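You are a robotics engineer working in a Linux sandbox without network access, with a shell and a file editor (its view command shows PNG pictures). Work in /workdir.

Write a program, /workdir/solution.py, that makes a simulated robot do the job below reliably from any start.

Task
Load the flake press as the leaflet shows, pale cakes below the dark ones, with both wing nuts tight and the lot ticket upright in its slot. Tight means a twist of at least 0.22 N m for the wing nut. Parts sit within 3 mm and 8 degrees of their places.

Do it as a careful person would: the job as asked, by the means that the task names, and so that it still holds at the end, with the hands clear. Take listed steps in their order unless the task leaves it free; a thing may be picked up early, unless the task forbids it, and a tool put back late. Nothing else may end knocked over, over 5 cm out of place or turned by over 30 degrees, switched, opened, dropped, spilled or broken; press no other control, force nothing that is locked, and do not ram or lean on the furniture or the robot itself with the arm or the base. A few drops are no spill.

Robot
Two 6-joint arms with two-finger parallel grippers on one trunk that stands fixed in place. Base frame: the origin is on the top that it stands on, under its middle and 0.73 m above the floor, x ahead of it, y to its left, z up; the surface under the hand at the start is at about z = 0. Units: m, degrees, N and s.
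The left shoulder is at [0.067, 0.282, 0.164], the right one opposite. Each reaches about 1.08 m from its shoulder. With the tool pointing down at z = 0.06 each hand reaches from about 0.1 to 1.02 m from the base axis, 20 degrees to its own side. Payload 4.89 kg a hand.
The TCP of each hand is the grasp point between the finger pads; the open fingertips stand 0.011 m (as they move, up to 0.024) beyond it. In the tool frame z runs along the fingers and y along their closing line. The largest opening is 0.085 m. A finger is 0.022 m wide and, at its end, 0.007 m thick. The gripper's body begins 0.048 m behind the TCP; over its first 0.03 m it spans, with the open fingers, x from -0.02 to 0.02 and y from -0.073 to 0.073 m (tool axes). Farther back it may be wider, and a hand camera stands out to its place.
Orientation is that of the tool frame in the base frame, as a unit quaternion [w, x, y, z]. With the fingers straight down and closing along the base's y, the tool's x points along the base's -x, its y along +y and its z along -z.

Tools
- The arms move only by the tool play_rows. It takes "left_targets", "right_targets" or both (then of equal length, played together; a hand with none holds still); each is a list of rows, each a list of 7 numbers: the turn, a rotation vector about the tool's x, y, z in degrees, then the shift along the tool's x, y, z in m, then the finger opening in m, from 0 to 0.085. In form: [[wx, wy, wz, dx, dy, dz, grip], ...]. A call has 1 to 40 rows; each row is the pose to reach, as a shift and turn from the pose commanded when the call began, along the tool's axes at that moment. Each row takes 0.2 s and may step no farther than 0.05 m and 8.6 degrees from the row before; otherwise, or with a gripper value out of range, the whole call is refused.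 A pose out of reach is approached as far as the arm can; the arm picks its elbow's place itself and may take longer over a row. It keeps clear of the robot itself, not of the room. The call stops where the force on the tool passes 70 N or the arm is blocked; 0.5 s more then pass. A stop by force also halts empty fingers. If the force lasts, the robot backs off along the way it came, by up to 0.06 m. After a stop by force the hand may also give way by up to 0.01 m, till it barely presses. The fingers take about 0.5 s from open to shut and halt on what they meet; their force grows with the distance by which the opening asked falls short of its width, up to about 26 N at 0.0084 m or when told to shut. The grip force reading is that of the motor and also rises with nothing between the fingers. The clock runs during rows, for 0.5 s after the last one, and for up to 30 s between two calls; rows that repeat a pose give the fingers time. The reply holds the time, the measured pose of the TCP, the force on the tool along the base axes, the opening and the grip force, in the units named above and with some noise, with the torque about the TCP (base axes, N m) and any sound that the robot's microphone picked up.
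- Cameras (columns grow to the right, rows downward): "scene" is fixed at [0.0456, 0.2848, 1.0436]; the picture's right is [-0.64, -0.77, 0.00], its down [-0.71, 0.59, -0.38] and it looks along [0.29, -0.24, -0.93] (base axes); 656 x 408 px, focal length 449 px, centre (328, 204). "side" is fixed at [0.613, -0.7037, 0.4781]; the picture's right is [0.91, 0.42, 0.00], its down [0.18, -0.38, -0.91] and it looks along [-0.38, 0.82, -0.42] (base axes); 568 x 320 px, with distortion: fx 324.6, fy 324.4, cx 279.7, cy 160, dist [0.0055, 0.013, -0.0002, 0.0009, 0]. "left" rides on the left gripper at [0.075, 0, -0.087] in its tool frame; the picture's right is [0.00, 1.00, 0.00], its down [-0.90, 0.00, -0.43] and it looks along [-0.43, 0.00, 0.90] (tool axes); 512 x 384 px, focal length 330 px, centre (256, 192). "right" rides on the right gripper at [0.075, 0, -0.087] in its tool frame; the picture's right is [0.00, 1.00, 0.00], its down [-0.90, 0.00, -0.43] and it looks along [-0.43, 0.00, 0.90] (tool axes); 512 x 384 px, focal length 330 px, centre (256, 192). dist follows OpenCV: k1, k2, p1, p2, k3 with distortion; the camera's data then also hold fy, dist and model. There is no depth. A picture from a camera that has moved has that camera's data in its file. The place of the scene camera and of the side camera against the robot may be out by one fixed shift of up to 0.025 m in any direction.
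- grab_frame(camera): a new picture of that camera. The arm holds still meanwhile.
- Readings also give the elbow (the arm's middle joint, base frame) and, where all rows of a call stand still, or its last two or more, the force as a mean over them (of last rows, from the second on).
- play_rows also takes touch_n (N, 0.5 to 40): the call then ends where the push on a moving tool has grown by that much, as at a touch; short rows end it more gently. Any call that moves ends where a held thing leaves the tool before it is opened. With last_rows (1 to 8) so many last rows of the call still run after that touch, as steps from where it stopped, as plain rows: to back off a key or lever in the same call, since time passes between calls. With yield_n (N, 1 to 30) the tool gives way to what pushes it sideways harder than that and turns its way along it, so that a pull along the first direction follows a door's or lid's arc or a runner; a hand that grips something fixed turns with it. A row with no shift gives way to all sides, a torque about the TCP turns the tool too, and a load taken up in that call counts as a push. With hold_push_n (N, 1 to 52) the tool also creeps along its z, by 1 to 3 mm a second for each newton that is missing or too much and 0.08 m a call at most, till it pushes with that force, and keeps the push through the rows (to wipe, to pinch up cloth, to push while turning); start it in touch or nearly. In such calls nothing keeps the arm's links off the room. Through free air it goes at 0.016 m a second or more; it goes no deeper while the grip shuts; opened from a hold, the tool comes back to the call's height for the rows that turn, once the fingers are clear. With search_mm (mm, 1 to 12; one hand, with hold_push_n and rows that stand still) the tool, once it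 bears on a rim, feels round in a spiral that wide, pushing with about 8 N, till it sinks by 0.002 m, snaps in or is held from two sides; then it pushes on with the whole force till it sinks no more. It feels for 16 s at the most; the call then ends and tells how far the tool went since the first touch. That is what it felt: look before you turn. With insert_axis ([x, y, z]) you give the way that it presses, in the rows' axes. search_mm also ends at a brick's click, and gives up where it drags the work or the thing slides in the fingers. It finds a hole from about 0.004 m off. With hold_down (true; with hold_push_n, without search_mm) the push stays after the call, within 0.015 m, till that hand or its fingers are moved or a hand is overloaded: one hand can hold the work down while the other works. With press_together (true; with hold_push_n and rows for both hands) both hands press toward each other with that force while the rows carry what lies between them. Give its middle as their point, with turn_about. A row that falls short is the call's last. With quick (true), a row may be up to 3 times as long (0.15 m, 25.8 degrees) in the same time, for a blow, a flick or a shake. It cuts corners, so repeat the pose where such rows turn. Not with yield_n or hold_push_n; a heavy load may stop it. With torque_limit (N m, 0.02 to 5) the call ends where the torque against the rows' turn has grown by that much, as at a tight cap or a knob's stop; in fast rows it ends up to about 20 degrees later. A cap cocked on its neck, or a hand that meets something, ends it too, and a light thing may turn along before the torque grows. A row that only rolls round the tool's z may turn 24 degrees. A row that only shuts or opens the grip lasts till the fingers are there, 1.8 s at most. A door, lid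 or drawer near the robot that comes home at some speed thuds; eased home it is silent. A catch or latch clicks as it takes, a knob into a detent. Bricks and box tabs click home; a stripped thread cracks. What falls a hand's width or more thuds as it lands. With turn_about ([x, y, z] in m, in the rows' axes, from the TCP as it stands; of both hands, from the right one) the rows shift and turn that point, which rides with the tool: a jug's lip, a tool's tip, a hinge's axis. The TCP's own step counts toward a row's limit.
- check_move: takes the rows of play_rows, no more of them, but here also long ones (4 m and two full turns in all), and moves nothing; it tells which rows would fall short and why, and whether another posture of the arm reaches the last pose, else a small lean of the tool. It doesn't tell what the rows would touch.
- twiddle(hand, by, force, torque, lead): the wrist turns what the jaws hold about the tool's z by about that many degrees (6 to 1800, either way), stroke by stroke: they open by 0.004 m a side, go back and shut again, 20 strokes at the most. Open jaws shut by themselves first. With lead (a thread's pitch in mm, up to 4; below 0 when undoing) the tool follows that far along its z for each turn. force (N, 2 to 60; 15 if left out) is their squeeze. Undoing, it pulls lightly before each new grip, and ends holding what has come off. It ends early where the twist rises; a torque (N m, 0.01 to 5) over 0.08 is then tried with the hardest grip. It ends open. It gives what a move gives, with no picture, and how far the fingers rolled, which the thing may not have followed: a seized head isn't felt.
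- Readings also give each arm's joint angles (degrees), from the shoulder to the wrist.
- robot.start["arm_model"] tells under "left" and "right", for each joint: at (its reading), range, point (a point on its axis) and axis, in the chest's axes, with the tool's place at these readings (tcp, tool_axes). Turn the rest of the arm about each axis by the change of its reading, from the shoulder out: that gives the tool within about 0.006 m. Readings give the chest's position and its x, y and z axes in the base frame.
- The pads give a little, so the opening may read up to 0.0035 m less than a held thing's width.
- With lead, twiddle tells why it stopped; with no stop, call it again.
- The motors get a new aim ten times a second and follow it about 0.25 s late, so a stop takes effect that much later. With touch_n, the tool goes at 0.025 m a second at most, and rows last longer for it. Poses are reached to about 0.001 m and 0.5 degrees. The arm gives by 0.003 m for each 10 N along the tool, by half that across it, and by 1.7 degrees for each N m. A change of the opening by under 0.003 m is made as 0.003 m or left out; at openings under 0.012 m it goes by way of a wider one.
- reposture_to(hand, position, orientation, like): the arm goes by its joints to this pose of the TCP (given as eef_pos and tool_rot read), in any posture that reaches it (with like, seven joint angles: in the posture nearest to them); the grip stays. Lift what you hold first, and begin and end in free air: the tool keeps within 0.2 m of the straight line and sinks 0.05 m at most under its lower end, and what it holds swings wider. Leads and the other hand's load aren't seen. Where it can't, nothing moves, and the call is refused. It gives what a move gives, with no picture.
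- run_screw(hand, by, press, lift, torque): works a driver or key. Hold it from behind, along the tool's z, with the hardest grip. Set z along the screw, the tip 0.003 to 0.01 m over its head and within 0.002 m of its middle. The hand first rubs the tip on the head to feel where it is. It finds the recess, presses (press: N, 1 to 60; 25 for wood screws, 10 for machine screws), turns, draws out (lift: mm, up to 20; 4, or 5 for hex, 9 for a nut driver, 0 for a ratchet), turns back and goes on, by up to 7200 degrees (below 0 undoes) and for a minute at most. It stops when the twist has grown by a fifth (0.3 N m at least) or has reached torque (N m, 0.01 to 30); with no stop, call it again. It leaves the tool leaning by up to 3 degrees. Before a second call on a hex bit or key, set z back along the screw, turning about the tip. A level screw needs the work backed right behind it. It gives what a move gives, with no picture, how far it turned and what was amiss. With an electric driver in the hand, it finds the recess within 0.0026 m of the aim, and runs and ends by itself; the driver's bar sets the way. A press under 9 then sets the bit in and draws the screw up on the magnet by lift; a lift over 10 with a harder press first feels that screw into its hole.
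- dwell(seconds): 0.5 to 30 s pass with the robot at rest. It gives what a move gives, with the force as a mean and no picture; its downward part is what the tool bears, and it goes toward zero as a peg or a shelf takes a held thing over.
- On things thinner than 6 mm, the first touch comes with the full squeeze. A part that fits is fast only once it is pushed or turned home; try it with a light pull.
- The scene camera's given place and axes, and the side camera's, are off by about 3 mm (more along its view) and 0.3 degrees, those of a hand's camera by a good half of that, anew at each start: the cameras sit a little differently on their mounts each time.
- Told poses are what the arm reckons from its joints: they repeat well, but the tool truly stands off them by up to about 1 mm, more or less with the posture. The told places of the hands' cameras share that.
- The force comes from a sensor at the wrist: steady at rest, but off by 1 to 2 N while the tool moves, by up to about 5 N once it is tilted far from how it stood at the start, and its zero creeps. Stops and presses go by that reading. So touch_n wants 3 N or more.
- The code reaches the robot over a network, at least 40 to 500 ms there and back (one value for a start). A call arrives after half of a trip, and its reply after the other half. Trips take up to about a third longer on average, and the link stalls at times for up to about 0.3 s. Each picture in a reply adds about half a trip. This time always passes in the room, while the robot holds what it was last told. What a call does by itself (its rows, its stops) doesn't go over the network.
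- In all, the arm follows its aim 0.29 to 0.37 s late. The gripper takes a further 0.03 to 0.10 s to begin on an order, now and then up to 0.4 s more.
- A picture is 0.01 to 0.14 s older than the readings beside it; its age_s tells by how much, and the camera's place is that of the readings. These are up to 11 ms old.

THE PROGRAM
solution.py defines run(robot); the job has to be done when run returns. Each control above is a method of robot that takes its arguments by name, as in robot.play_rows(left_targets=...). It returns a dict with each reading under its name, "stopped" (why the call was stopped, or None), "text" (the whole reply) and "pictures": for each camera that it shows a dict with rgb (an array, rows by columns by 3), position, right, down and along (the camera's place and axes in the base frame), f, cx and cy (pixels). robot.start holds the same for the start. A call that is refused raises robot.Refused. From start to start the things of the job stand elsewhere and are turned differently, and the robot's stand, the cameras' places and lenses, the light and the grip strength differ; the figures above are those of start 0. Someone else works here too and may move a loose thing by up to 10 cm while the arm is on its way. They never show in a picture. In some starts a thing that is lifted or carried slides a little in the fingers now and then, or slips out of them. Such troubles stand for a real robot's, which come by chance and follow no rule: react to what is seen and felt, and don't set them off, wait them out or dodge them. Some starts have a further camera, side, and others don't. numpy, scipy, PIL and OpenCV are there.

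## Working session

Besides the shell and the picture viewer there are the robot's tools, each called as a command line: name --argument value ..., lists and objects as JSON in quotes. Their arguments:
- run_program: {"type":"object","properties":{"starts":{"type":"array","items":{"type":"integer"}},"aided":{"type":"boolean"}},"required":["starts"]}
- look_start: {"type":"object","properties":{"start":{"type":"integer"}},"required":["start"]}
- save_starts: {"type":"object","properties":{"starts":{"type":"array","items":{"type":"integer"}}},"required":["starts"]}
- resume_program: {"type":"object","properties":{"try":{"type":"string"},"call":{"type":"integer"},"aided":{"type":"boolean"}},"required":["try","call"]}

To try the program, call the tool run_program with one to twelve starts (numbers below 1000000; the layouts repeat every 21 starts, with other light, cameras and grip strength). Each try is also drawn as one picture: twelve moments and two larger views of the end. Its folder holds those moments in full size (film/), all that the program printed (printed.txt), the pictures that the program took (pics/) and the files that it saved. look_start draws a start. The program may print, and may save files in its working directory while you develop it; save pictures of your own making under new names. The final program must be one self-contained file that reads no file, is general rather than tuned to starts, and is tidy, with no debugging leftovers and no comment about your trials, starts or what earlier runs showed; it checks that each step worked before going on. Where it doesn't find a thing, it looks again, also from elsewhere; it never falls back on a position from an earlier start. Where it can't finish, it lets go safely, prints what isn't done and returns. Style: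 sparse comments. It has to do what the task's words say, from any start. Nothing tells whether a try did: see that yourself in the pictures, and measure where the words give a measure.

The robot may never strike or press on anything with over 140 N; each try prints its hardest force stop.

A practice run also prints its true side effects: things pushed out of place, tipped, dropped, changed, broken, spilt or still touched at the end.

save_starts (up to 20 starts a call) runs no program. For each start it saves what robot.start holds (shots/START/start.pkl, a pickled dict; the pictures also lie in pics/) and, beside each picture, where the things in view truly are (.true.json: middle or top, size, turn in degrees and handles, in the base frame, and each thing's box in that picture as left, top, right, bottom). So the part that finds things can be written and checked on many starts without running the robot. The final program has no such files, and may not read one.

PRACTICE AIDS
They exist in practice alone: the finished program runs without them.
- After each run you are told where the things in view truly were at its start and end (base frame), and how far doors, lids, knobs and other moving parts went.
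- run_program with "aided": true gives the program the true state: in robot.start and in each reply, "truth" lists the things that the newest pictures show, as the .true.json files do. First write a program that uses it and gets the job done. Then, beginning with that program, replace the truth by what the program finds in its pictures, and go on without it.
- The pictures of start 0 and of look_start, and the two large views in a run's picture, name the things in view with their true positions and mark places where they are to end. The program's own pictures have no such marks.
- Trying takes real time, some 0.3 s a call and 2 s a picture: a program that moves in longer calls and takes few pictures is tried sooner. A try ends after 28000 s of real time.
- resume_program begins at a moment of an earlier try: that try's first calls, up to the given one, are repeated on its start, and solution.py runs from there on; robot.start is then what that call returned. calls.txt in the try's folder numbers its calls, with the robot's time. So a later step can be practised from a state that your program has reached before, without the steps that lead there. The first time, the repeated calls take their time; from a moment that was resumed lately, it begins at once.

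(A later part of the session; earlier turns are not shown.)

```bash
cd /workdir; /tmp/lg 037_start234 700 825 140 | grep -v -E '==|top'; echo; /tmp/lg 037_start235 325 395 130 | grep -v -E 'survey|press|=='; echo; for r in runs/036_* runs/037_*; do echo -n "${r: -3} "; grep tighten\  $r/log.txt | grep -v == | sed -E 's/.*tighten (-?1) ([0-9]+) \(.* ([-0-9.]+ [-0-9.]+)\).*/[\1 \2: \3]/' | tr '\n' ' '; echo; done; grep -h 'seated? lot' runs/037_start233/log.txt; grep -c ERROR runs/037_*/log.txt | tr '\n' ' '
```

```text
[708]   inspect 3 <[313.5, -334.1, 36.0] yaw -0.2 tilt 0.0> 0.7415
[708]   grasp 8.844 <[313.5, -334.1, 75.4] yaw 179.8 tilt 180.0> 0.004
[712]   pre-grasp [0.1, -0.4, 0.0] 0.07636 0.8148
[714]   gripped 0.004 26.1 [0.1, -0.4, 0.3]
[718]   press check 0.5972
[721]   lowered 0.1998 5.801 [0.1, 0.3, 0.5] [0.3, 0.1]
[733] press right 3 <[271.9, -15.8, 0.0] yaw 156.6 tilt 0.0> 0.7095 [0.9, 0.2, -2.2, -0.2, -0.1, -0.1]
[733]   seated? lot ticket 0 [-3.0, 1.8, 4.9] 8.782 0.7209
[733] !! Setback: the lot ticket does not show in its place.
[757] press left 3 <[273.1, -15.9, 0.0] yaw 156.8 tilt 0.0> 0.7242 [0.2, -0.9, -0.4, 0.1, 0.0, 0.0]
[757]   seated? lot ticket 0 [-2.9, 2.1, 4.5] 8.288 0.6597
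[757] survey ((lot ticket <[284.6, 21.6, 55.6] yaw 154.6 tilt 5.4> 0.4845))
[766]   inspect 3 <[284.3, 19.8, 47.9] yaw 157.1 tilt 9.0> 0.5597
[766]   drag left <[284.3, 19.8, 99.1] yaw -150.0 tilt 180.0> <[326.8, 62.3, 99.1] yaw -150.0 tilt 180.0>
[772]   dragged <[327.3, 61.5, 74.3] yaw -150.0 tilt 179.6> [0.0, 0.3, -0.3]
[782]   inspect 3 <[325.8, 61.3, 25.0] yaw -2.1 tilt 0.0> 0
[782] !! Setback: the lot ticket is not where it was seen.
[820] press right 3 <[271.9, -15.7, 0.0] yaw 156.6 tilt 0.0> 0.6984 [0.9, 0.2, -2.2, -0.2, -0.1, -0.1]
[820]   seated? lot ticket 0 [-0.0, -0.7, 1.0] 0.5445 0.6391
[820] survey ()
[822] !! The press is loaded.

[329]   inspect 3 <[427.2, -177.9, 17.0] yaw 87.1 tilt 0.0> 0.8382
[329]   grasp 4.052 <[426.3, -195.9, 36.9] yaw -92.9 tilt 180.0> 0.028
[333]   pre-grasp [-0.2, 0.4, 0.0] 0.04587 0.8526
[335]   gripped 0.0281 20.5 [-0.1, 0.3, 0.2]
[336]   STOP stopped in row 3 (right hand): the held thing left the tool; the commanded pose is now the measured one
[336] !! Setback: the yoke bar has slipped out of the fingers.
[362]   seated? yoke bar 0 [-0.2, 0.3, -2.8] 0.9689 4.944e-06
[382]   inspect 3 <[427.4, -179.0, 17.0] yaw 85.7 tilt 0.0> 0.8273
[382]   grasp 4.438 <[428.7, -161.0, 36.9] yaw 85.7 tilt 180.0> 0.028
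[386]   pre-grasp [-0.6, -1.3, 0.0] 0.07782 0.793
[388]   gripped 0.0281 20.5 [0.3, -0.2, 0.5]
[391]   STOP stopped in row 10 (right hand): the held thing left the tool; the commanded pose is now the measured one
[391]   SOUND heard: thud
[391] !! Setback: the yoke bar has slipped out of the fingers.

231 [1 202: 0.05 0.08] [-1 354: 0.28 0.45] [1 64: 0.32 0.76] [-1 20: 0.33 0.37] 
232 [-1 202: 0 -0.02] [1 262: 0.33 0.49] [-1 138: 0.25 0.36] [1 16: 0.22 0.42] 
236 [-1 202: 0.02 0.01] [1 242: 0.34 0.41] [-1 150: 0.3 0.41] [1 16: 0.18 0.51] 
237 [1 202: 0.08 0.08] [-1 334: 0.27 0.37] [1 62: 0.09 0.75] [-1 20: 0.3 0.38] 
239 [-1 202: 0.01 0.03] [1 352: 0.19 0.37] [-1 72: 0.35 0.37] [1 16: 0.25 0.36] 
240 [-1 202: 0.02 0] [1 252: 0.33 0.39] [-1 146: 0.32 0.36] [1 16: 0.17 0.56] 
233 [1 202: 0.1 0.12] [-1 362: 0.24 0.48] [1 32: 0.31 0.71] 
234 [1 202: 0.04 0.05] [-1 322: 0.33 0.37] [1 84: 0.35 0.36] [-1 16: 0.19 0.36] 
235 [-1 202: 0.01 0.04] [1 334: 0.32 0.37] [-1 74: 0.35 0.44] [1 24: 0.32 0.39] 
238 [1 202: 0.08 0.15] [-1 302: 0.16 0.73] [1 64: 0.33 0.69] [-1 16: 0.32 0.89] 
241 [1 202: 0.04 -0.01] [-1 320: 0.23 0.89] [1 64: 0.23 0.68] [-1 12: 0.2 0.36] 
242 [-1 202: 0.02 0.02] [1 376: 0.35 0.41] [-1 62: 0.09 0.41] [1 16: 0.09 0.42] 
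243 [1 202: 0.04 0.07] [-1 380: 0.29 0.37] [1 56: 0.18 0.38] [-1 16: 0.15 0.39] 
[773]   seated? lot ticket 0 [1.7, 0.6, 1.4] 6.478 0.5902
runs/037_start233/log.txt:0 runs/037_start234/log.txt:0 runs/037_start235/log.txt:0 runs/037_start238/log.txt:0 runs/037_start241/log.txt:0 runs/037_start242/log.txt:0 runs/037_start243/log.txt:0 
```

```bash
cd /workdir/dev && ls -la && wc -l *.py && cat e_job.py
```

```text
total 164
drwxr-xr-x 2 agent agent  4096 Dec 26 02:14 .
drwxr-xr-x 8 agent agent  4096 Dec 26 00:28 ..
-rw-r--r-- 1 agent agent  6484 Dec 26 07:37 a_geom.py
-rw-r--r-- 1 agent agent 11658 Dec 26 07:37 b_hand.py
-rw-r--r-- 1 agent agent  2003 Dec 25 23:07 base0.py
-rwxr-xr-x 1 agent agent   328 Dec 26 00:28 build.sh
-rw-r--r-- 1 agent agent 11562 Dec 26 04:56 c_find.py
-rw-r--r-- 1 agent agent 11348 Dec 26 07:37 c_see.py
-rw-r--r-- 1 agent agent  2803 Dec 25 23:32 collect.py
-rw-r--r-- 1 agent agent   668 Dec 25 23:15 crop.py
-rw-r--r-- 1 agent agent 11538 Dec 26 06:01 d_plan.py
-rw-r--r-- 1 agent agent  2778 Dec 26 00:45 ds.py
-rw-r--r-- 1 agent agent 25792 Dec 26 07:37 e_job.py
-rw-r--r-- 1 agent agent  2202 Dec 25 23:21 fitreach.py
-rw-r--r-- 1 agent agent  1264 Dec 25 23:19 kin.py
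-rw-r--r-- 1 agent agent  3897 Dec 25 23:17 meas.py
-rw-r--r-- 1 agent agent  1015 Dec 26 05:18 mk.py
-rw-r--r-- 1 agent agent   695 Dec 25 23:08 mont.py
-rw-r--r-- 1 agent agent   375 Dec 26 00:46 sub.py
-rw-r--r-- 1 agent agent  1106 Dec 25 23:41 x_common.py
-rw-r--r-- 1 agent agent  3012 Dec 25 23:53 x_nut.py
-rw-r--r-- 1 agent agent  4634 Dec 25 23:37 x_phys.py
-rw-r--r-- 1 agent agent  1088 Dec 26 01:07 x_t.py
-rw-r--r-- 1 agent agent  3183 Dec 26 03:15 z_debug.py
-rw-r--r-- 1 agent agent   992 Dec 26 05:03 z_faults.py
   185 a_geom.py
   233 b_hand.py
    42 base0.py
   234 c_find.py
   233 c_see.py
    50 collect.py
    13 crop.py
   220 d_plan.py
    50 ds.py
   510 e_job.py
    39 fitreach.py
    27 kin.py
    44 meas.py
    23 mk.py
    14 mont.py
    12 sub.py
    22 x_common.py
    51 x_nut.py
    80 x_phys.py
    23 x_t.py
    95 z_debug.py
    26 z_faults.py
  2226 total


# ---------------------------------------------------------------- the job

ENDS = {kind: (0,) if kind in ('yoke bar', 'lot ticket') else (-1, 1) for kind in STACK + ('lot ticket',)}
OVERHEAD = turn(Z, 90) @ turn(X, 180) @ inv(CAMERA)
LOOKOUTS = ((0.40, 0.34), (0.40, 0.10), (0.31, 0.16), (0.31, 0.42))
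VIEWPOINTS = ((0, 25), (-80, -5), (0, -5), (80, -5), (-45, 55), (45, 55), (0, 55), (-45, 25), (-90, 55), (0, 40), (-45, 40))
NEAR = (6, 6, 0.01, 0.01, 0.01, 8)
PITCH = 0.00125
THREAD, RUN_DOWN = 2230, 1980  # degrees from a stud's top to the nut's seat, and how many of them run free
SNUG, TIGHT = 0.15, 0.36
MOST_SETBACKS, MOST_MOVES = 12, 60  # without progress
UNMEASURABLE = ValueError, IndexError, ArithmeticError, cv2.error  # from a picture that shows too little


class Job:
    def __init__(self, robot):
        self.hands = [Hand(robot, side) for side in ('left', 'right')]
        self.troubles = Setback, robot.Refused, *UNMEASURABLE
        self.active, self.located_by, self.just_located = self.hands[0], None, False
        self.leaflet = self.press = self.bare = None
        self.boards, self.loose, self.stands, self.doubted, self.failures = [], [], [], [], []
        self.seated = {}
        self.nut_holds = {}
        self.tight = False

    # what is where

    @property
    def assembly(self):
        return [Part(kind, self.press.T @ T) for (kind, _), T in self.seated.items()]

    def besides(self, part=None):
        return [other for other in (self.press, *self.assembly, *self.loose) if other is not part]

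    def open_ends(self, kind):
        return [end for end in ENDS[kind] if (kind, end) not in self.seated]

    def obstacles(self, skip=None):
        groups = [(np.zeros((1, 3)), 0)] + [(points, MM) for points in self.stands]
        groups += [(part.skin, 2 * MM) for part in self.loose if part is not skip]
        if self.press:
            groups += [(part.skin, 0.3 * MM) for part in (self.press, *self.assembly)]
        if self.leaflet is not None:
            low, high = (np.linspace(*edge, 60) for edge in self.leaflet[:4].reshape(2, 2, 3))
            groups.append((np.linspace(low, high, 40).reshape(-1, 3), 0.01))
        return Obstacles(groups, self.boards)

    def travel(self, hand, goal, then=()):
        arrived = hand.go(goal, self.obstacles(), then)
        self.check_hold(hand)
        if not arrived:
            raise Setback('the hand did not get to where it was going')

    def take_over(self, hand):
        if self.active is not hand:
            self.travel(self.active, self.active.home)
        self.active = hand

    def survey(self, wide):
        views = []
        for hand in sorted(self.hands, key=lambda hand: hand is not self.active):
            self.take_over(hand)
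            views += [hand.look() for x, y in LOOKOUTS[:4 if wide else 2]
                      if hand.go(shift(x, y * hand.sign, 0.48) @ OVERHEAD, self.obstacles())]
        if self.leaflet is None:
            self.leaflet = find_leaflet(views)
        for view in views:
            view.blind |= cloth(view) | view.cover([self.leaflet] * (self.leaflet is not None), 4)
        if len(self.boards) < 2:
            self.boards = find_boards(views)
        self.spot_press(views)
        self.check_seats(self.locate_press(self.active))
        wanted = {kind: len(self.open_ends(kind)) - sum(bool(h.load) and h.load.kind == kind for h in self.hands) for kind in ENDS}
        found = find_parts(views, [kind for kind in ENDS if wanted[kind]], [self.press, *self.assembly], self.obstacles().floor)
        found.sort(key=lambda part: sum(other.kind == part.kind and apart(other.T, part.T) < 0.015 for other in self.doubted))
        self.loose = [part for kind in ENDS for part in [p for p in found if p.kind == kind][:wanted[kind]]]
        self.stands = self.stands or [points for points in map(stand_under, self.loose) if len(points)]
        for view in views:
            hidden = view.cover([solid for part in self.loose for solid in part.solids], 4)
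            view.maps['bare'] = np.max([view.tint('mat'), view.tint('wood'), hidden], axis=0)
        self.bare = (chart(views, 'bare', 0.005) > 0.1) & within(shift(0.33, 0), (0.2, 0.56))
        log('survey', [(p.kind, p.T, p.score) for p in self.loose])

    def spot_press(self, views):
        if self.press and match(self.press, views, self.assembly) > 0.4:
            return
        T = find_press(views)
        if T is None:
            raise Setback('the press is not in sight')
        if self.press and T[:3, 0] @ self.press.T[:3, 0] < 0:
            T = T @ turn(Z, 180)
        self.press, self.located_by = fit(Part('press', T), views, FLAT, (6, 4, 3, 2)), None

    def locate_press(self, hand):
        """Measure the press from three sides with this hand's camera, which also tells how that camera sits."""
        self.located_by = None
        above = (*self.press.T[:2, 3], 0.23 if hand.load else 0.19)
        views = [hand.look() for yaw in (-100, 0, 100) if hand.go(pointing(above, yaw - 30 * hand.sign), self.obstacles())]
        others = self.besides(self.press)
        sides = [fit(self.press.at(self.press.T @ turn(Z, yaw)), views, FLAT, (12, 8, 6, 4, 3), others) for yaw in (0, 180)]
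        press = sides[0] if self.seated else max(sides, key=lambda side: slot_darkness(side, views, others))
        press = fit(press, views, FLAT, (4, 3, 3, 2, 2, 1.5), others, calibrate=None if hand.calibrated else hand)
        log('press', hand.side, len(views), press.T, press.score, untwist(hand.mount) * (1000, 1000, 1000, 57, 57, 57))
        if len(views) < 2 or press.score < 0.4:
            raise Setback('the press is not where it was seen')
        self.press, self.located_by, self.just_located, hand.calibrated = press, hand, True, True
        return views

    def shows_seated(self, views, kind, end):
        part = Part(kind, self.press.T @ seat(kind, end))
        others = [other for other in self.besides() if apart(other.T, part.T) > MM]
        seen = fit(part, views, (3, 3, 1, 3, 3, 5) if len(views) == 1 else (4, 4, 4, 8, 8, 8), (8, 5, 3, 2, 2), others)
        log('  seated?', kind, end, (seen.T - part.T)[:3, 3] * 1000, turned(seen.T, part.T), seen.score)
        return seen.score > 0.25 and apart(seen.T, part.T) < 0.003 and angle(seen.T[:3, 2], Z) < 8

    def check_seats(self, views):
        """A part that left the fingers over the press may have fallen into place."""
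        kind = self.next_step()
        if kind in ENDS and kind != 'wing nut':
            for end in self.open_ends(kind):
                if self.shows_seated(views, kind, end):
                    self.seated[kind, end] = seat(kind, end)

    def press_in_place(self, view):
        others = self.besides(self.press)
        seen = fit(self.press, [view], (0.7, 0.7, 0.01, 0.01, 0.01, 0.4), (3, 2), others)
        log('  press check', edge_share(seen, view, others, least=50))
        trusted, self.just_located = self.just_located, False
        return trusted or edge_share(seen, view, others, least=50) > 0.25

    def inspect(self, hand, part):
        """Measure a loose part from close by."""
        self.doubted.append(part)
        views, others, obstacles = [], self.besides(part), self.obstacles()
        for yaw, pitch in VIEWPOINTS:
            R = pointing((0, 0, 0), yaw * hand.sign, pitch)
            T = pose(part.T[:3, 3] - carry(R @ CAMERA, (0, -0.012, 0.26 if part.kind == 'yoke bar' else 0.2))) @ R
            eye = (T @ CAMERA)[:3, 3]
            if len(views) < 3 and all(angle(eye - part.T[:3, 3], v.T[:3, 3] - part.T[:3, 3]) > 25 for v in views):
                if all(hand.room(T, obstacles, gap) > 0.005 for gap in (0, 0.04, OPEN)) and hand.go(T, obstacles):
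                    views.append(hand.look())
        if len(views) < 2:
            raise Setback(f'the {part.kind} cannot be seen from close by')
        seen = scrutinise(part, views, others, obstacles.floor)
        log('  inspect', len(views), seen.T, seen.score)
        if seen.score < 0.4:
            raise Setback(f'the {part.kind} is not where it was seen')
        self.doubted.pop()
        part.T, part.measured = (print_on_top(seen, views, others) if part.kind == 'lot ticket' else seen).T, True
        if part.kind == 'lot ticket': log('  top', part.T[:3, 2])  # dev

    # taking a part

    def grasp_for(self, hand, part, kind):
        """A grasp that leads to the part's seat, if its turn has come, or else to a better place on the bench."""
        obstacles = self.obstacles(part)
        failed = [T for place, T in self.failures if apart(place, part.T) < 0.006]
        if len(failed) % 3 == 2:
            return None  # it is time to shift it some other way
        options = grasps(hand, part, obstacles, failed)
        ends = self.open_ends(kind) if part.kind == kind else []
        direct = best_grasp(part, options, lambda load, grasp, bound: fitting(
            hand, load, grasp.width, self.press.T, ends, obstacles, bound))
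        if direct or not options:
            return direct
        ground = Ground(self.bare, obstacles)
        spots = ground.spots(hand, part)
        return best_grasp(part, options, lambda load, grasp, bound: next(stagings(
            hand, load, grasp.width, grasp.T[2, :3], spots, ground, bound), None))

    def choose(self, kind):
        """The hand and the part to go for: one of this kind, or else one that lies in its way."""
        wanted = [part for part in self.loose if part.foot > 0.015 and touches(part, self.press)]
        wanted = wanted or sorted((part for part in self.loose if part.kind == kind), key=lambda part: -norm(part.T[:2, 3]))
        if not wanted:
            raise Setback(f'no {kind} is in sight')
        gaps = {part: wanted[0].distance(part.skin) for part in self.loose if part not in wanted}
        for part in wanted + [part for part in sorted(gaps, key=gaps.get) if gaps[part] < 0.035]:
            for hand in self.hands_for(part):
                if not part.measured or self.grasp_for(hand, part, kind):
                    return hand, part
        return None, wanted[0]

    def hands_for(self, part):
        return sorted(self.hands, key=lambda hand: -hand.sign * part.T[1, 3])

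    def drag(self, part):
        self.failures.append((part.T, np.eye(4)))
        ground = Ground(self.bare, self.obstacles(part))
        ways = ((hand, *way) for hand in self.hands_for(part) for way in drags(hand, part, ground))
        hand, start, end = next(ways, (None,) * 3)
        if not hand:
            raise Setback(f'no hand can take the {part.kind}')
        log('  drag', hand.side, start, end)
        self.take_over(hand)
        hand.set_grip(0)
        self.travel(hand, shift(z=0.03) @ start, [start, end])
        if hand.move(shift(z=-0.006) @ start, 0.003, touch_n=3):
            raise Setback(f'the {part.kind} has been moved')
        push = dict(hold_push_n=5, insert_axis=(-hand.aim[2, :3]).tolist())
        hand.play([hand.aim] * 2, **push)
        hand.move(end @ inv(start) @ hand.aim, 0.005, **push)
        log('  dragged', hand.T, hand.force)
        part.T, part.measured = end @ inv(start) @ part.T, False
        hand.move(shift(z=0.04) @ hand.aim)

    def fetch(self, kind):
        hand, part = self.choose(kind)
        if not hand:
            return self.drag(part)
        self.take_over(hand)
        if self.located_by is not hand:
            self.locate_press(hand)
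        self.inspect(hand, part)
        grasp = self.grasp_for(hand, part, kind)
        if not grasp:
            return
        self.failures.append((part.T, grasp.T))
        log('  grasp', grasp.cost, grasp.T, grasp.width)
        hand.set_grip(grasp.opening)
        self.travel(hand, grasp.T @ shift(z=-0.045), [grasp.T])
        view, others = hand.look(), self.besides(part)
        seen = fit(part, [view], NEAR, (12, 8, 5, 3, 2, 2), others)
        log('  pre-grasp', (seen.T - part.T)[:3, 3] * 1000, turned(seen.T, part.T), seen.score)
        if in_sight(part, part.shape.skin, view, others).mean() > 0.05 and (seen.score < 0.3 or apart(seen.T, part.T) > 0.003):
            raise Setback(f'the {part.kind} has been moved')
        hand.move(grasp.T, 0.004, touch_n=5)
        if apart(hand.T, grasp.T) > 0.0025:
            raise Setback(f'the fingers met something on their way to the {part.kind}')
        if part.kind == 'wing nut' and not part.upright:  # its wing tips are barely off the ground
            hand.move(grasp.T @ shift(z=0.009), MM, touch_n=3)
            log('  ground', (inv(grasp.T) @ hand.T)[:3, 3] * 1000, hand.force)
            hand.move(hand.T @ shift(z=fingertip(grasp.opening) - fingertip(grasp.width)))
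        hand.set_grip(0)
        log('  gripped', hand.gap, hand.reply[hand.side + '_grip_force'], (hand.T - grasp.T)[:3, 3] * 1000)
        if not -0.0035 < hand.gap - grasp.width < 0.003 or hand.gap < 0.002:
            raise Setback(f'the fingers missed the {part.kind}')
        held = inv(grasp.T) @ part.T
        held[[0, 2], 3] = (inv(hand.T) @ part.T)[[0, 2], 3]
        hand.load, hand.width, hand.taken_at = Part(part.kind, held, True), hand.gap, part.T
        self.loose.remove(part)
        lifted = shift(z=0.03) @ hand.aim
        hand.move(lifted if hand.posture(lifted)[0] >= 0 else hand.aim @ shift(z=-0.035))
        self.check_hold(hand)
        self.failures.pop()

    def check_hold(self, hand):
        if hand.lost_load:
            raise Setback(f'the {hand.load.kind} has slipped out of the fingers')

    def measure_hold(self, hand, view):
        """See whether the part has slid along the fingers or turned between them; True if it hasn't."""
        thought = hand.load.at(hand.T @ hand.load.T)
        if thought.kind == 'lot ticket' and hand.width < 0.01:
            return True  # it shows only its edge
        pads = hand.T @ shift(z=fingertip(hand.width) - 0.005)
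        across = 0.001 if thought.kind in ON_STUD else 1  # one picture doesn't tell a small part's distance
        guesses = [thought.at(pads @ shift(z=slide * MM) @ turn(Y, tilt) @ inv(pads) @ thought.T)
                   for slide in (0, 2.5, 5, 8) for tilt in (0, -5, 5, -10, 10)]
        guesses.append(fit(thought, [view], (8 * across, 0.3, 8, 0.3, 12, 0.3), (30, 20, 12, 8, 5), frame=pads))
        guesses = [fit(guess, [view], (across, 0.7, 1, 0.3, 2, 0.3), (3, 3, 2), frame=pads) for guess in guesses]
        merits = np.array([edge_share(guess, view) + guess.score for guess in guesses])
        held = inv(hand.T) @ guesses[0 if merits[0] > merits.max() - 0.08 else merits.argmax()].T
        held[1, 3] = hand.load.T[1, 3]
        before, after = view.project(thought.skin), view.project(thought.at(hand.T @ held).skin)
        strayed = np.percentile(norm(after - before, axis=1)[view.sees(before, True)], 90)
        log('  hold', untwist(held @ inv(hand.load.T))[3:] * 57.3, (held - hand.load.T)[:3, 3] * 1000, (merits[0], merits.max()), strayed)
        if strayed >= 5:
            hand.load.T = held
        elif thought.kind == 'yoke bar':
            hand.load.T[0, 3] = held[0, 3]
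        return strayed < 5

    # putting it in

    def deliver(self, hand, kind):
        self.check_hold(hand)
        if self.located_by is not hand:
            self.locate_press(hand)
        load, obstacles = hand.load, self.obstacles()
        plan = load.kind == kind and fitting(hand, load, hand.width, self.press.T, self.open_ends(kind), obstacles)
        if not plan:
            return self.set_down(hand)
        T = plan.goal @ inv(load.T)
        self.travel(hand, shift(z=hover_height(plan.goal, kind)) @ T, [T])
        view = hand.look()
        if not self.press_in_place(view):
            self.located_by = None
        if self.measure_hold(hand, view) and self.located_by:
            self.insert(hand, plan)

    def place_for(self, hand):
        """Where to set the load down: so that it stands, or else so that the next grasp can stand it up."""
        load, ground = hand.load, Ground(self.bare, self.obstacles())
        was_up = (hand.taken_at @ inv(load.T))[2, :3]
        spots = ground.spots(hand, load.at(hand.T @ load.T))
        tried = []
        for plan in itertools.islice(stagings(hand, load, hand.width, was_up, spots, ground), 30):
            follow_up = plan if plan.cost < AS_IT_LAY else self.grasp_for(hand, Part(load.kind, plan.goal), load.kind)
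            if follow_up and follow_up.cost < AS_IT_LAY:
                return plan
            tried.append(plan)
        return tried[0] if tried else Plan(0, hand.taken_at, None)

    def set_down(self, hand):
        load, plan = hand.load, self.place_for(hand)
        T = plan.goal @ inv(load.T)
        log('  staging', plan.cost, plan.goal, T)
        self.travel(hand, shift(z=0.03) @ T, [T])
        if not self.measure_hold(hand, hand.look()):
            return
        self.lower(hand, T, 5)
        log('  down', (hand.T - T)[:3, 3] * 1000)
        if hand.T[2, 3] > T[2, 3] + 0.008:
            raise Setback(f'something lies where the {load.kind} was to be set down')
        part = right_way_up(Part(load.kind, plan.goal))
        hand.release(0.012)
        self.loose.append(part)
        hand.move(hand.aim @ shift(z=-0.045))

    def lower(self, hand, T, push, beyond=0.003):
        """Bring the load down to its first touch, the last bit slowly; how far above this tool pose it stopped."""
        if hand.move(shift(z=0.003) @ T, 0.004, touch_n=push):
            hand.move(shift(z=-beyond) @ T, MM, touch_n=3)
        self.check_hold(hand)
        return hand.T[2, 3] - T[2, 3]

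    def insert(self, hand, plan):
        kind = hand.load.kind
        goal = shift(z=RUN_DOWN / 360 * PITCH * (kind == 'wing nut')) @ plan.goal
        T = goal @ inv(hand.load.T)
        rim = (STUD_TOP if kind in STACK[4:] else SLOT_TOP if kind == 'lot ticket' else GUIDE_TOP) * MM - Part(kind, goal).foot
        home = np.clip(rim - 0.003, 0.0015, 0.012)  # a part that has slid in the fingers lands early
        beyond = 0.003 * (kind not in LOWEST_TIPS)
        hand.move(shift(z=hand.aim[2, 3] - T[2, 3]) @ T)
        above = self.lower(hand, T, 5 if kind in ('wing nut', 'lot ticket') else 8, beyond)
        log('  lowered', above * 1000, rim * 1000, hand.force, (hand.T - T)[:2, 3] * 1000)
        for _ in range(1 if kind == 'wing nut' else 2):
            if above < min(home, 0.003):
                break
            if above > rim - 0.003 or kind in STACK[4:] and above > home:  # a stud's thread ends in a step
                hand.play([hand.aim] * 2, hold_push_n=8, search_mm=4)
                log('  search', [l for l in hand.reply['text'].split('\n') if 'first touch' in l])
            T[:2, 3] = hand.T[:2, 3]
            above = self.lower(hand, T, 12, beyond)
            log('  again', above * 1000, hand.force)
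        if above >= home and kind != 'wing nut':
            raise Setback(f'the {kind} does not go home')
        if kind == 'wing nut':
            self.run_down(hand, plan.end)
        elif kind == 'lot ticket':
            hand.move(pose(-0.8 * MM * self.press.T[:3, 1]) @ hand.aim)
        hand.release(0.008)
        stance = right_way_up(Part(kind, inv(self.press.T) @ plan.goal)).T
        stance[:3, 3] = seat(kind, plan.end)[:3, 3]
        hand.move(shift(z=0.185 - hand.aim[2, 3]) @ hand.aim, 0.02)
        if kind != 'wing nut':
            views = self.locate_press(hand) if kind == 'lot ticket' else [hand.look()]
            if not self.shows_seated(views, kind, plan.end):
                raise Setback(f'the {kind} does not show in its place')
        self.seated[kind, plan.end] = stance

    # the wing nuts

    def run_down(self, hand, end):
        """Start the nut on its thread and turn it down to just above its spring."""
        home = self.press.T @ seat('wing nut', end)
        axis = shift(*(inv(hand.T) @ home)[:2, 3])
        start = hand.roll_left
        for _ in range(2):
            angles = np.arange(8, max(9, min(153, hand.roll_left - 8)), 8)
            hand.play([hand.aim @ axis @ turn(Z, a) @ inv(axis) for a in angles], hold_push_n=5, torque_limit=0.3)
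        self.check_hold(hand)
        on_thread, done = hand.aim, start - hand.roll_left
        hand.move(shift(z=0.007) @ on_thread, MM, touch_n=4)
        log('  thread', done, on_thread[2, 3], hand.T[2, 3])
        if hand.T[2, 3] > on_thread[2, 3] + 0.003:
            raise Setback('the wing nut did not take the thread')
        hand.move(on_thread)
        hand.release(0.032)
        height = (THREAD - done) / 360 * PITCH + 0.017
        hand.move(pointing(home[:3, 3] + height * Z, heading(hand.aim[:3, 1]) - 90))
        while done < RUN_DOWN - 5:
            hand.take_new_hold(180)
            stroke = min(180, RUN_DOWN - done, hand.roll_left)
            done += stroke
            if not hand.roll(stroke, stroke / 360 * PITCH, torque_limit=0.2):
                break
        log('  run down', done, hand.T, hand.torque)
        hand.set_grip(0.05)
        self.nut_holds[end] = inv(self.press.T) @ hand.aim

    def tighten(self, hand, end, target, most):
        """Turn a nut on until it takes this twist: whether it did, and how far the hand turned for it."""
        T = self.press.T @ self.nut_holds[end] @ turn(Z, -15)
        if hand.posture(T)[1] < -20 or hand.posture(T)[0] < 0:
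            T = T @ turn(Z, -180)
        hand.set_grip(0.05)
        self.travel(hand, shift(z=0.04) @ T, [T])
        if not self.press_in_place(hand.look()):
            self.located_by = None
            raise Setback('the press has moved')
        hand.move(T, 0.004, touch_n=5)
        if apart(hand.T, T) > 0.003:
            raise Setback('the fingers met something on their way to the wing nut')
        hand.set_grip(0.05)
        zero = hand.torque[2]
        hand.set_grip(0)
        if hand.gap < 0.014:
            raise Setback('the fingers missed the wing nut')
        peak = travel = 0
        twists = []  # dev
        while peak < target and travel < most:
            if hand.roll_left < 12:
                hand.take_new_hold(190)
            step = 4 if travel < 32 or peak > SNUG else 10
            hand.roll(step, step / 360 * PITCH, pace=5)
            peak, travel = max(peak, hand.torque[2] - zero), travel + step
            twists.append(round(hand.torque[2] - zero, 2))  # dev
        log('  tighten', end, travel, twists, hand.gap)
        hand.set_grip(0.05)
        self.nut_holds[end] = inv(self.press.T) @ hand.aim
        hand.move(shift(z=0.04) @ hand.aim)
        return peak >= target, travel

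    def tighten_both(self):
        """Snug one nut, then take turns until one is found still tight after the other was tightened."""
        hand = self.active
        if self.located_by is not hand:
            self.locate_press(hand)
        first, last = self.nut_holds
        self.tighten(hand, last, SNUG, 200)
        other_tight = False
        for end in (first, last) * 3:
            tight, travel = self.tighten(hand, end, TIGHT, 500)
            if tight and other_tight and travel <= 40:
                self.tight, self.located_by = True, None
                return
            other_tight = tight
        raise Setback('a wing nut does not come tight')

    # the whole

    def next_step(self):
        kind = next((kind for kind in ENDS if self.open_ends(kind)), None)
        return 'tightening' if kind in ('lot ticket', None) and not self.tight else kind

    def advance(self, step):
        holder = next((hand for hand in self.hands if hand.load), None)
        log('==', step, holder and holder.load.kind)
        if holder:
            self.take_over(holder)
            self.deliver(holder, step)
        elif step == 'tightening':
            self.tighten_both()
        else:
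            self.fetch(step)

    def get_clear(self):
        hand = self.active
        if hand.lost_load:
            hand.load = None
        if not hand.load and hand.aim[2, 3] < 0.17:
            hand.set_grip(max(hand.grip, hand.gap + 0.008))
            hand.move(hand.aim @ shift(z=-0.04))
        hand.move(shift(z=max(0.01, 0.19 - hand.aim[2, 3])) @ hand.aim, 0.02)

    def attempt(self, action, *arguments):
        try:
            action(*arguments)
        except self.troubles as trouble:
            print(f'Setback: {trouble}.')
            if not isinstance(trouble, Setback): log('!! ERROR', traceback.format_exc())  # dev
            with contextlib.suppress(*self.troubles):
                self.get_clear()
            return False
        return True

    def work(self):
        for hand in self.hands:
            hand.move(hand.home)
        setbacks, moves, surveyed, best = 0, 0, False, 0
        while (step := self.next_step()) and setbacks < MOST_SETBACKS and moves < MOST_MOVES:
            if surveyed:
                surveyed = self.attempt(self.advance, step)
            else:
                surveyed = self.attempt(self.survey, setbacks > 1)
            setbacks, moves = setbacks + (not surveyed), moves + 1
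            if len(self.seated) + self.tight > best:
                setbacks, moves, best = 0, 0, len(self.seated) + self.tight

    def withdraw(self):
        for hand in self.hands:
            for _ in range(3):
                if hand.load:
                    self.attempt(self.set_down, hand)
        self.attempt(self.travel, self.active, self.active.home)

    def undone(self):
        missing = [f'{len(self.open_ends(kind))} x {kind} not in place' for kind in ENDS if self.open_ends(kind)]
        return missing + ['wing nuts not tight'] * (not self.tight)


def run(robot):
    job = Job(robot)
    job.work()
    job.withdraw()
    print('Not done: ' + ', '.join(job.undone()) if job.undone() else 'The press is loaded.')
```

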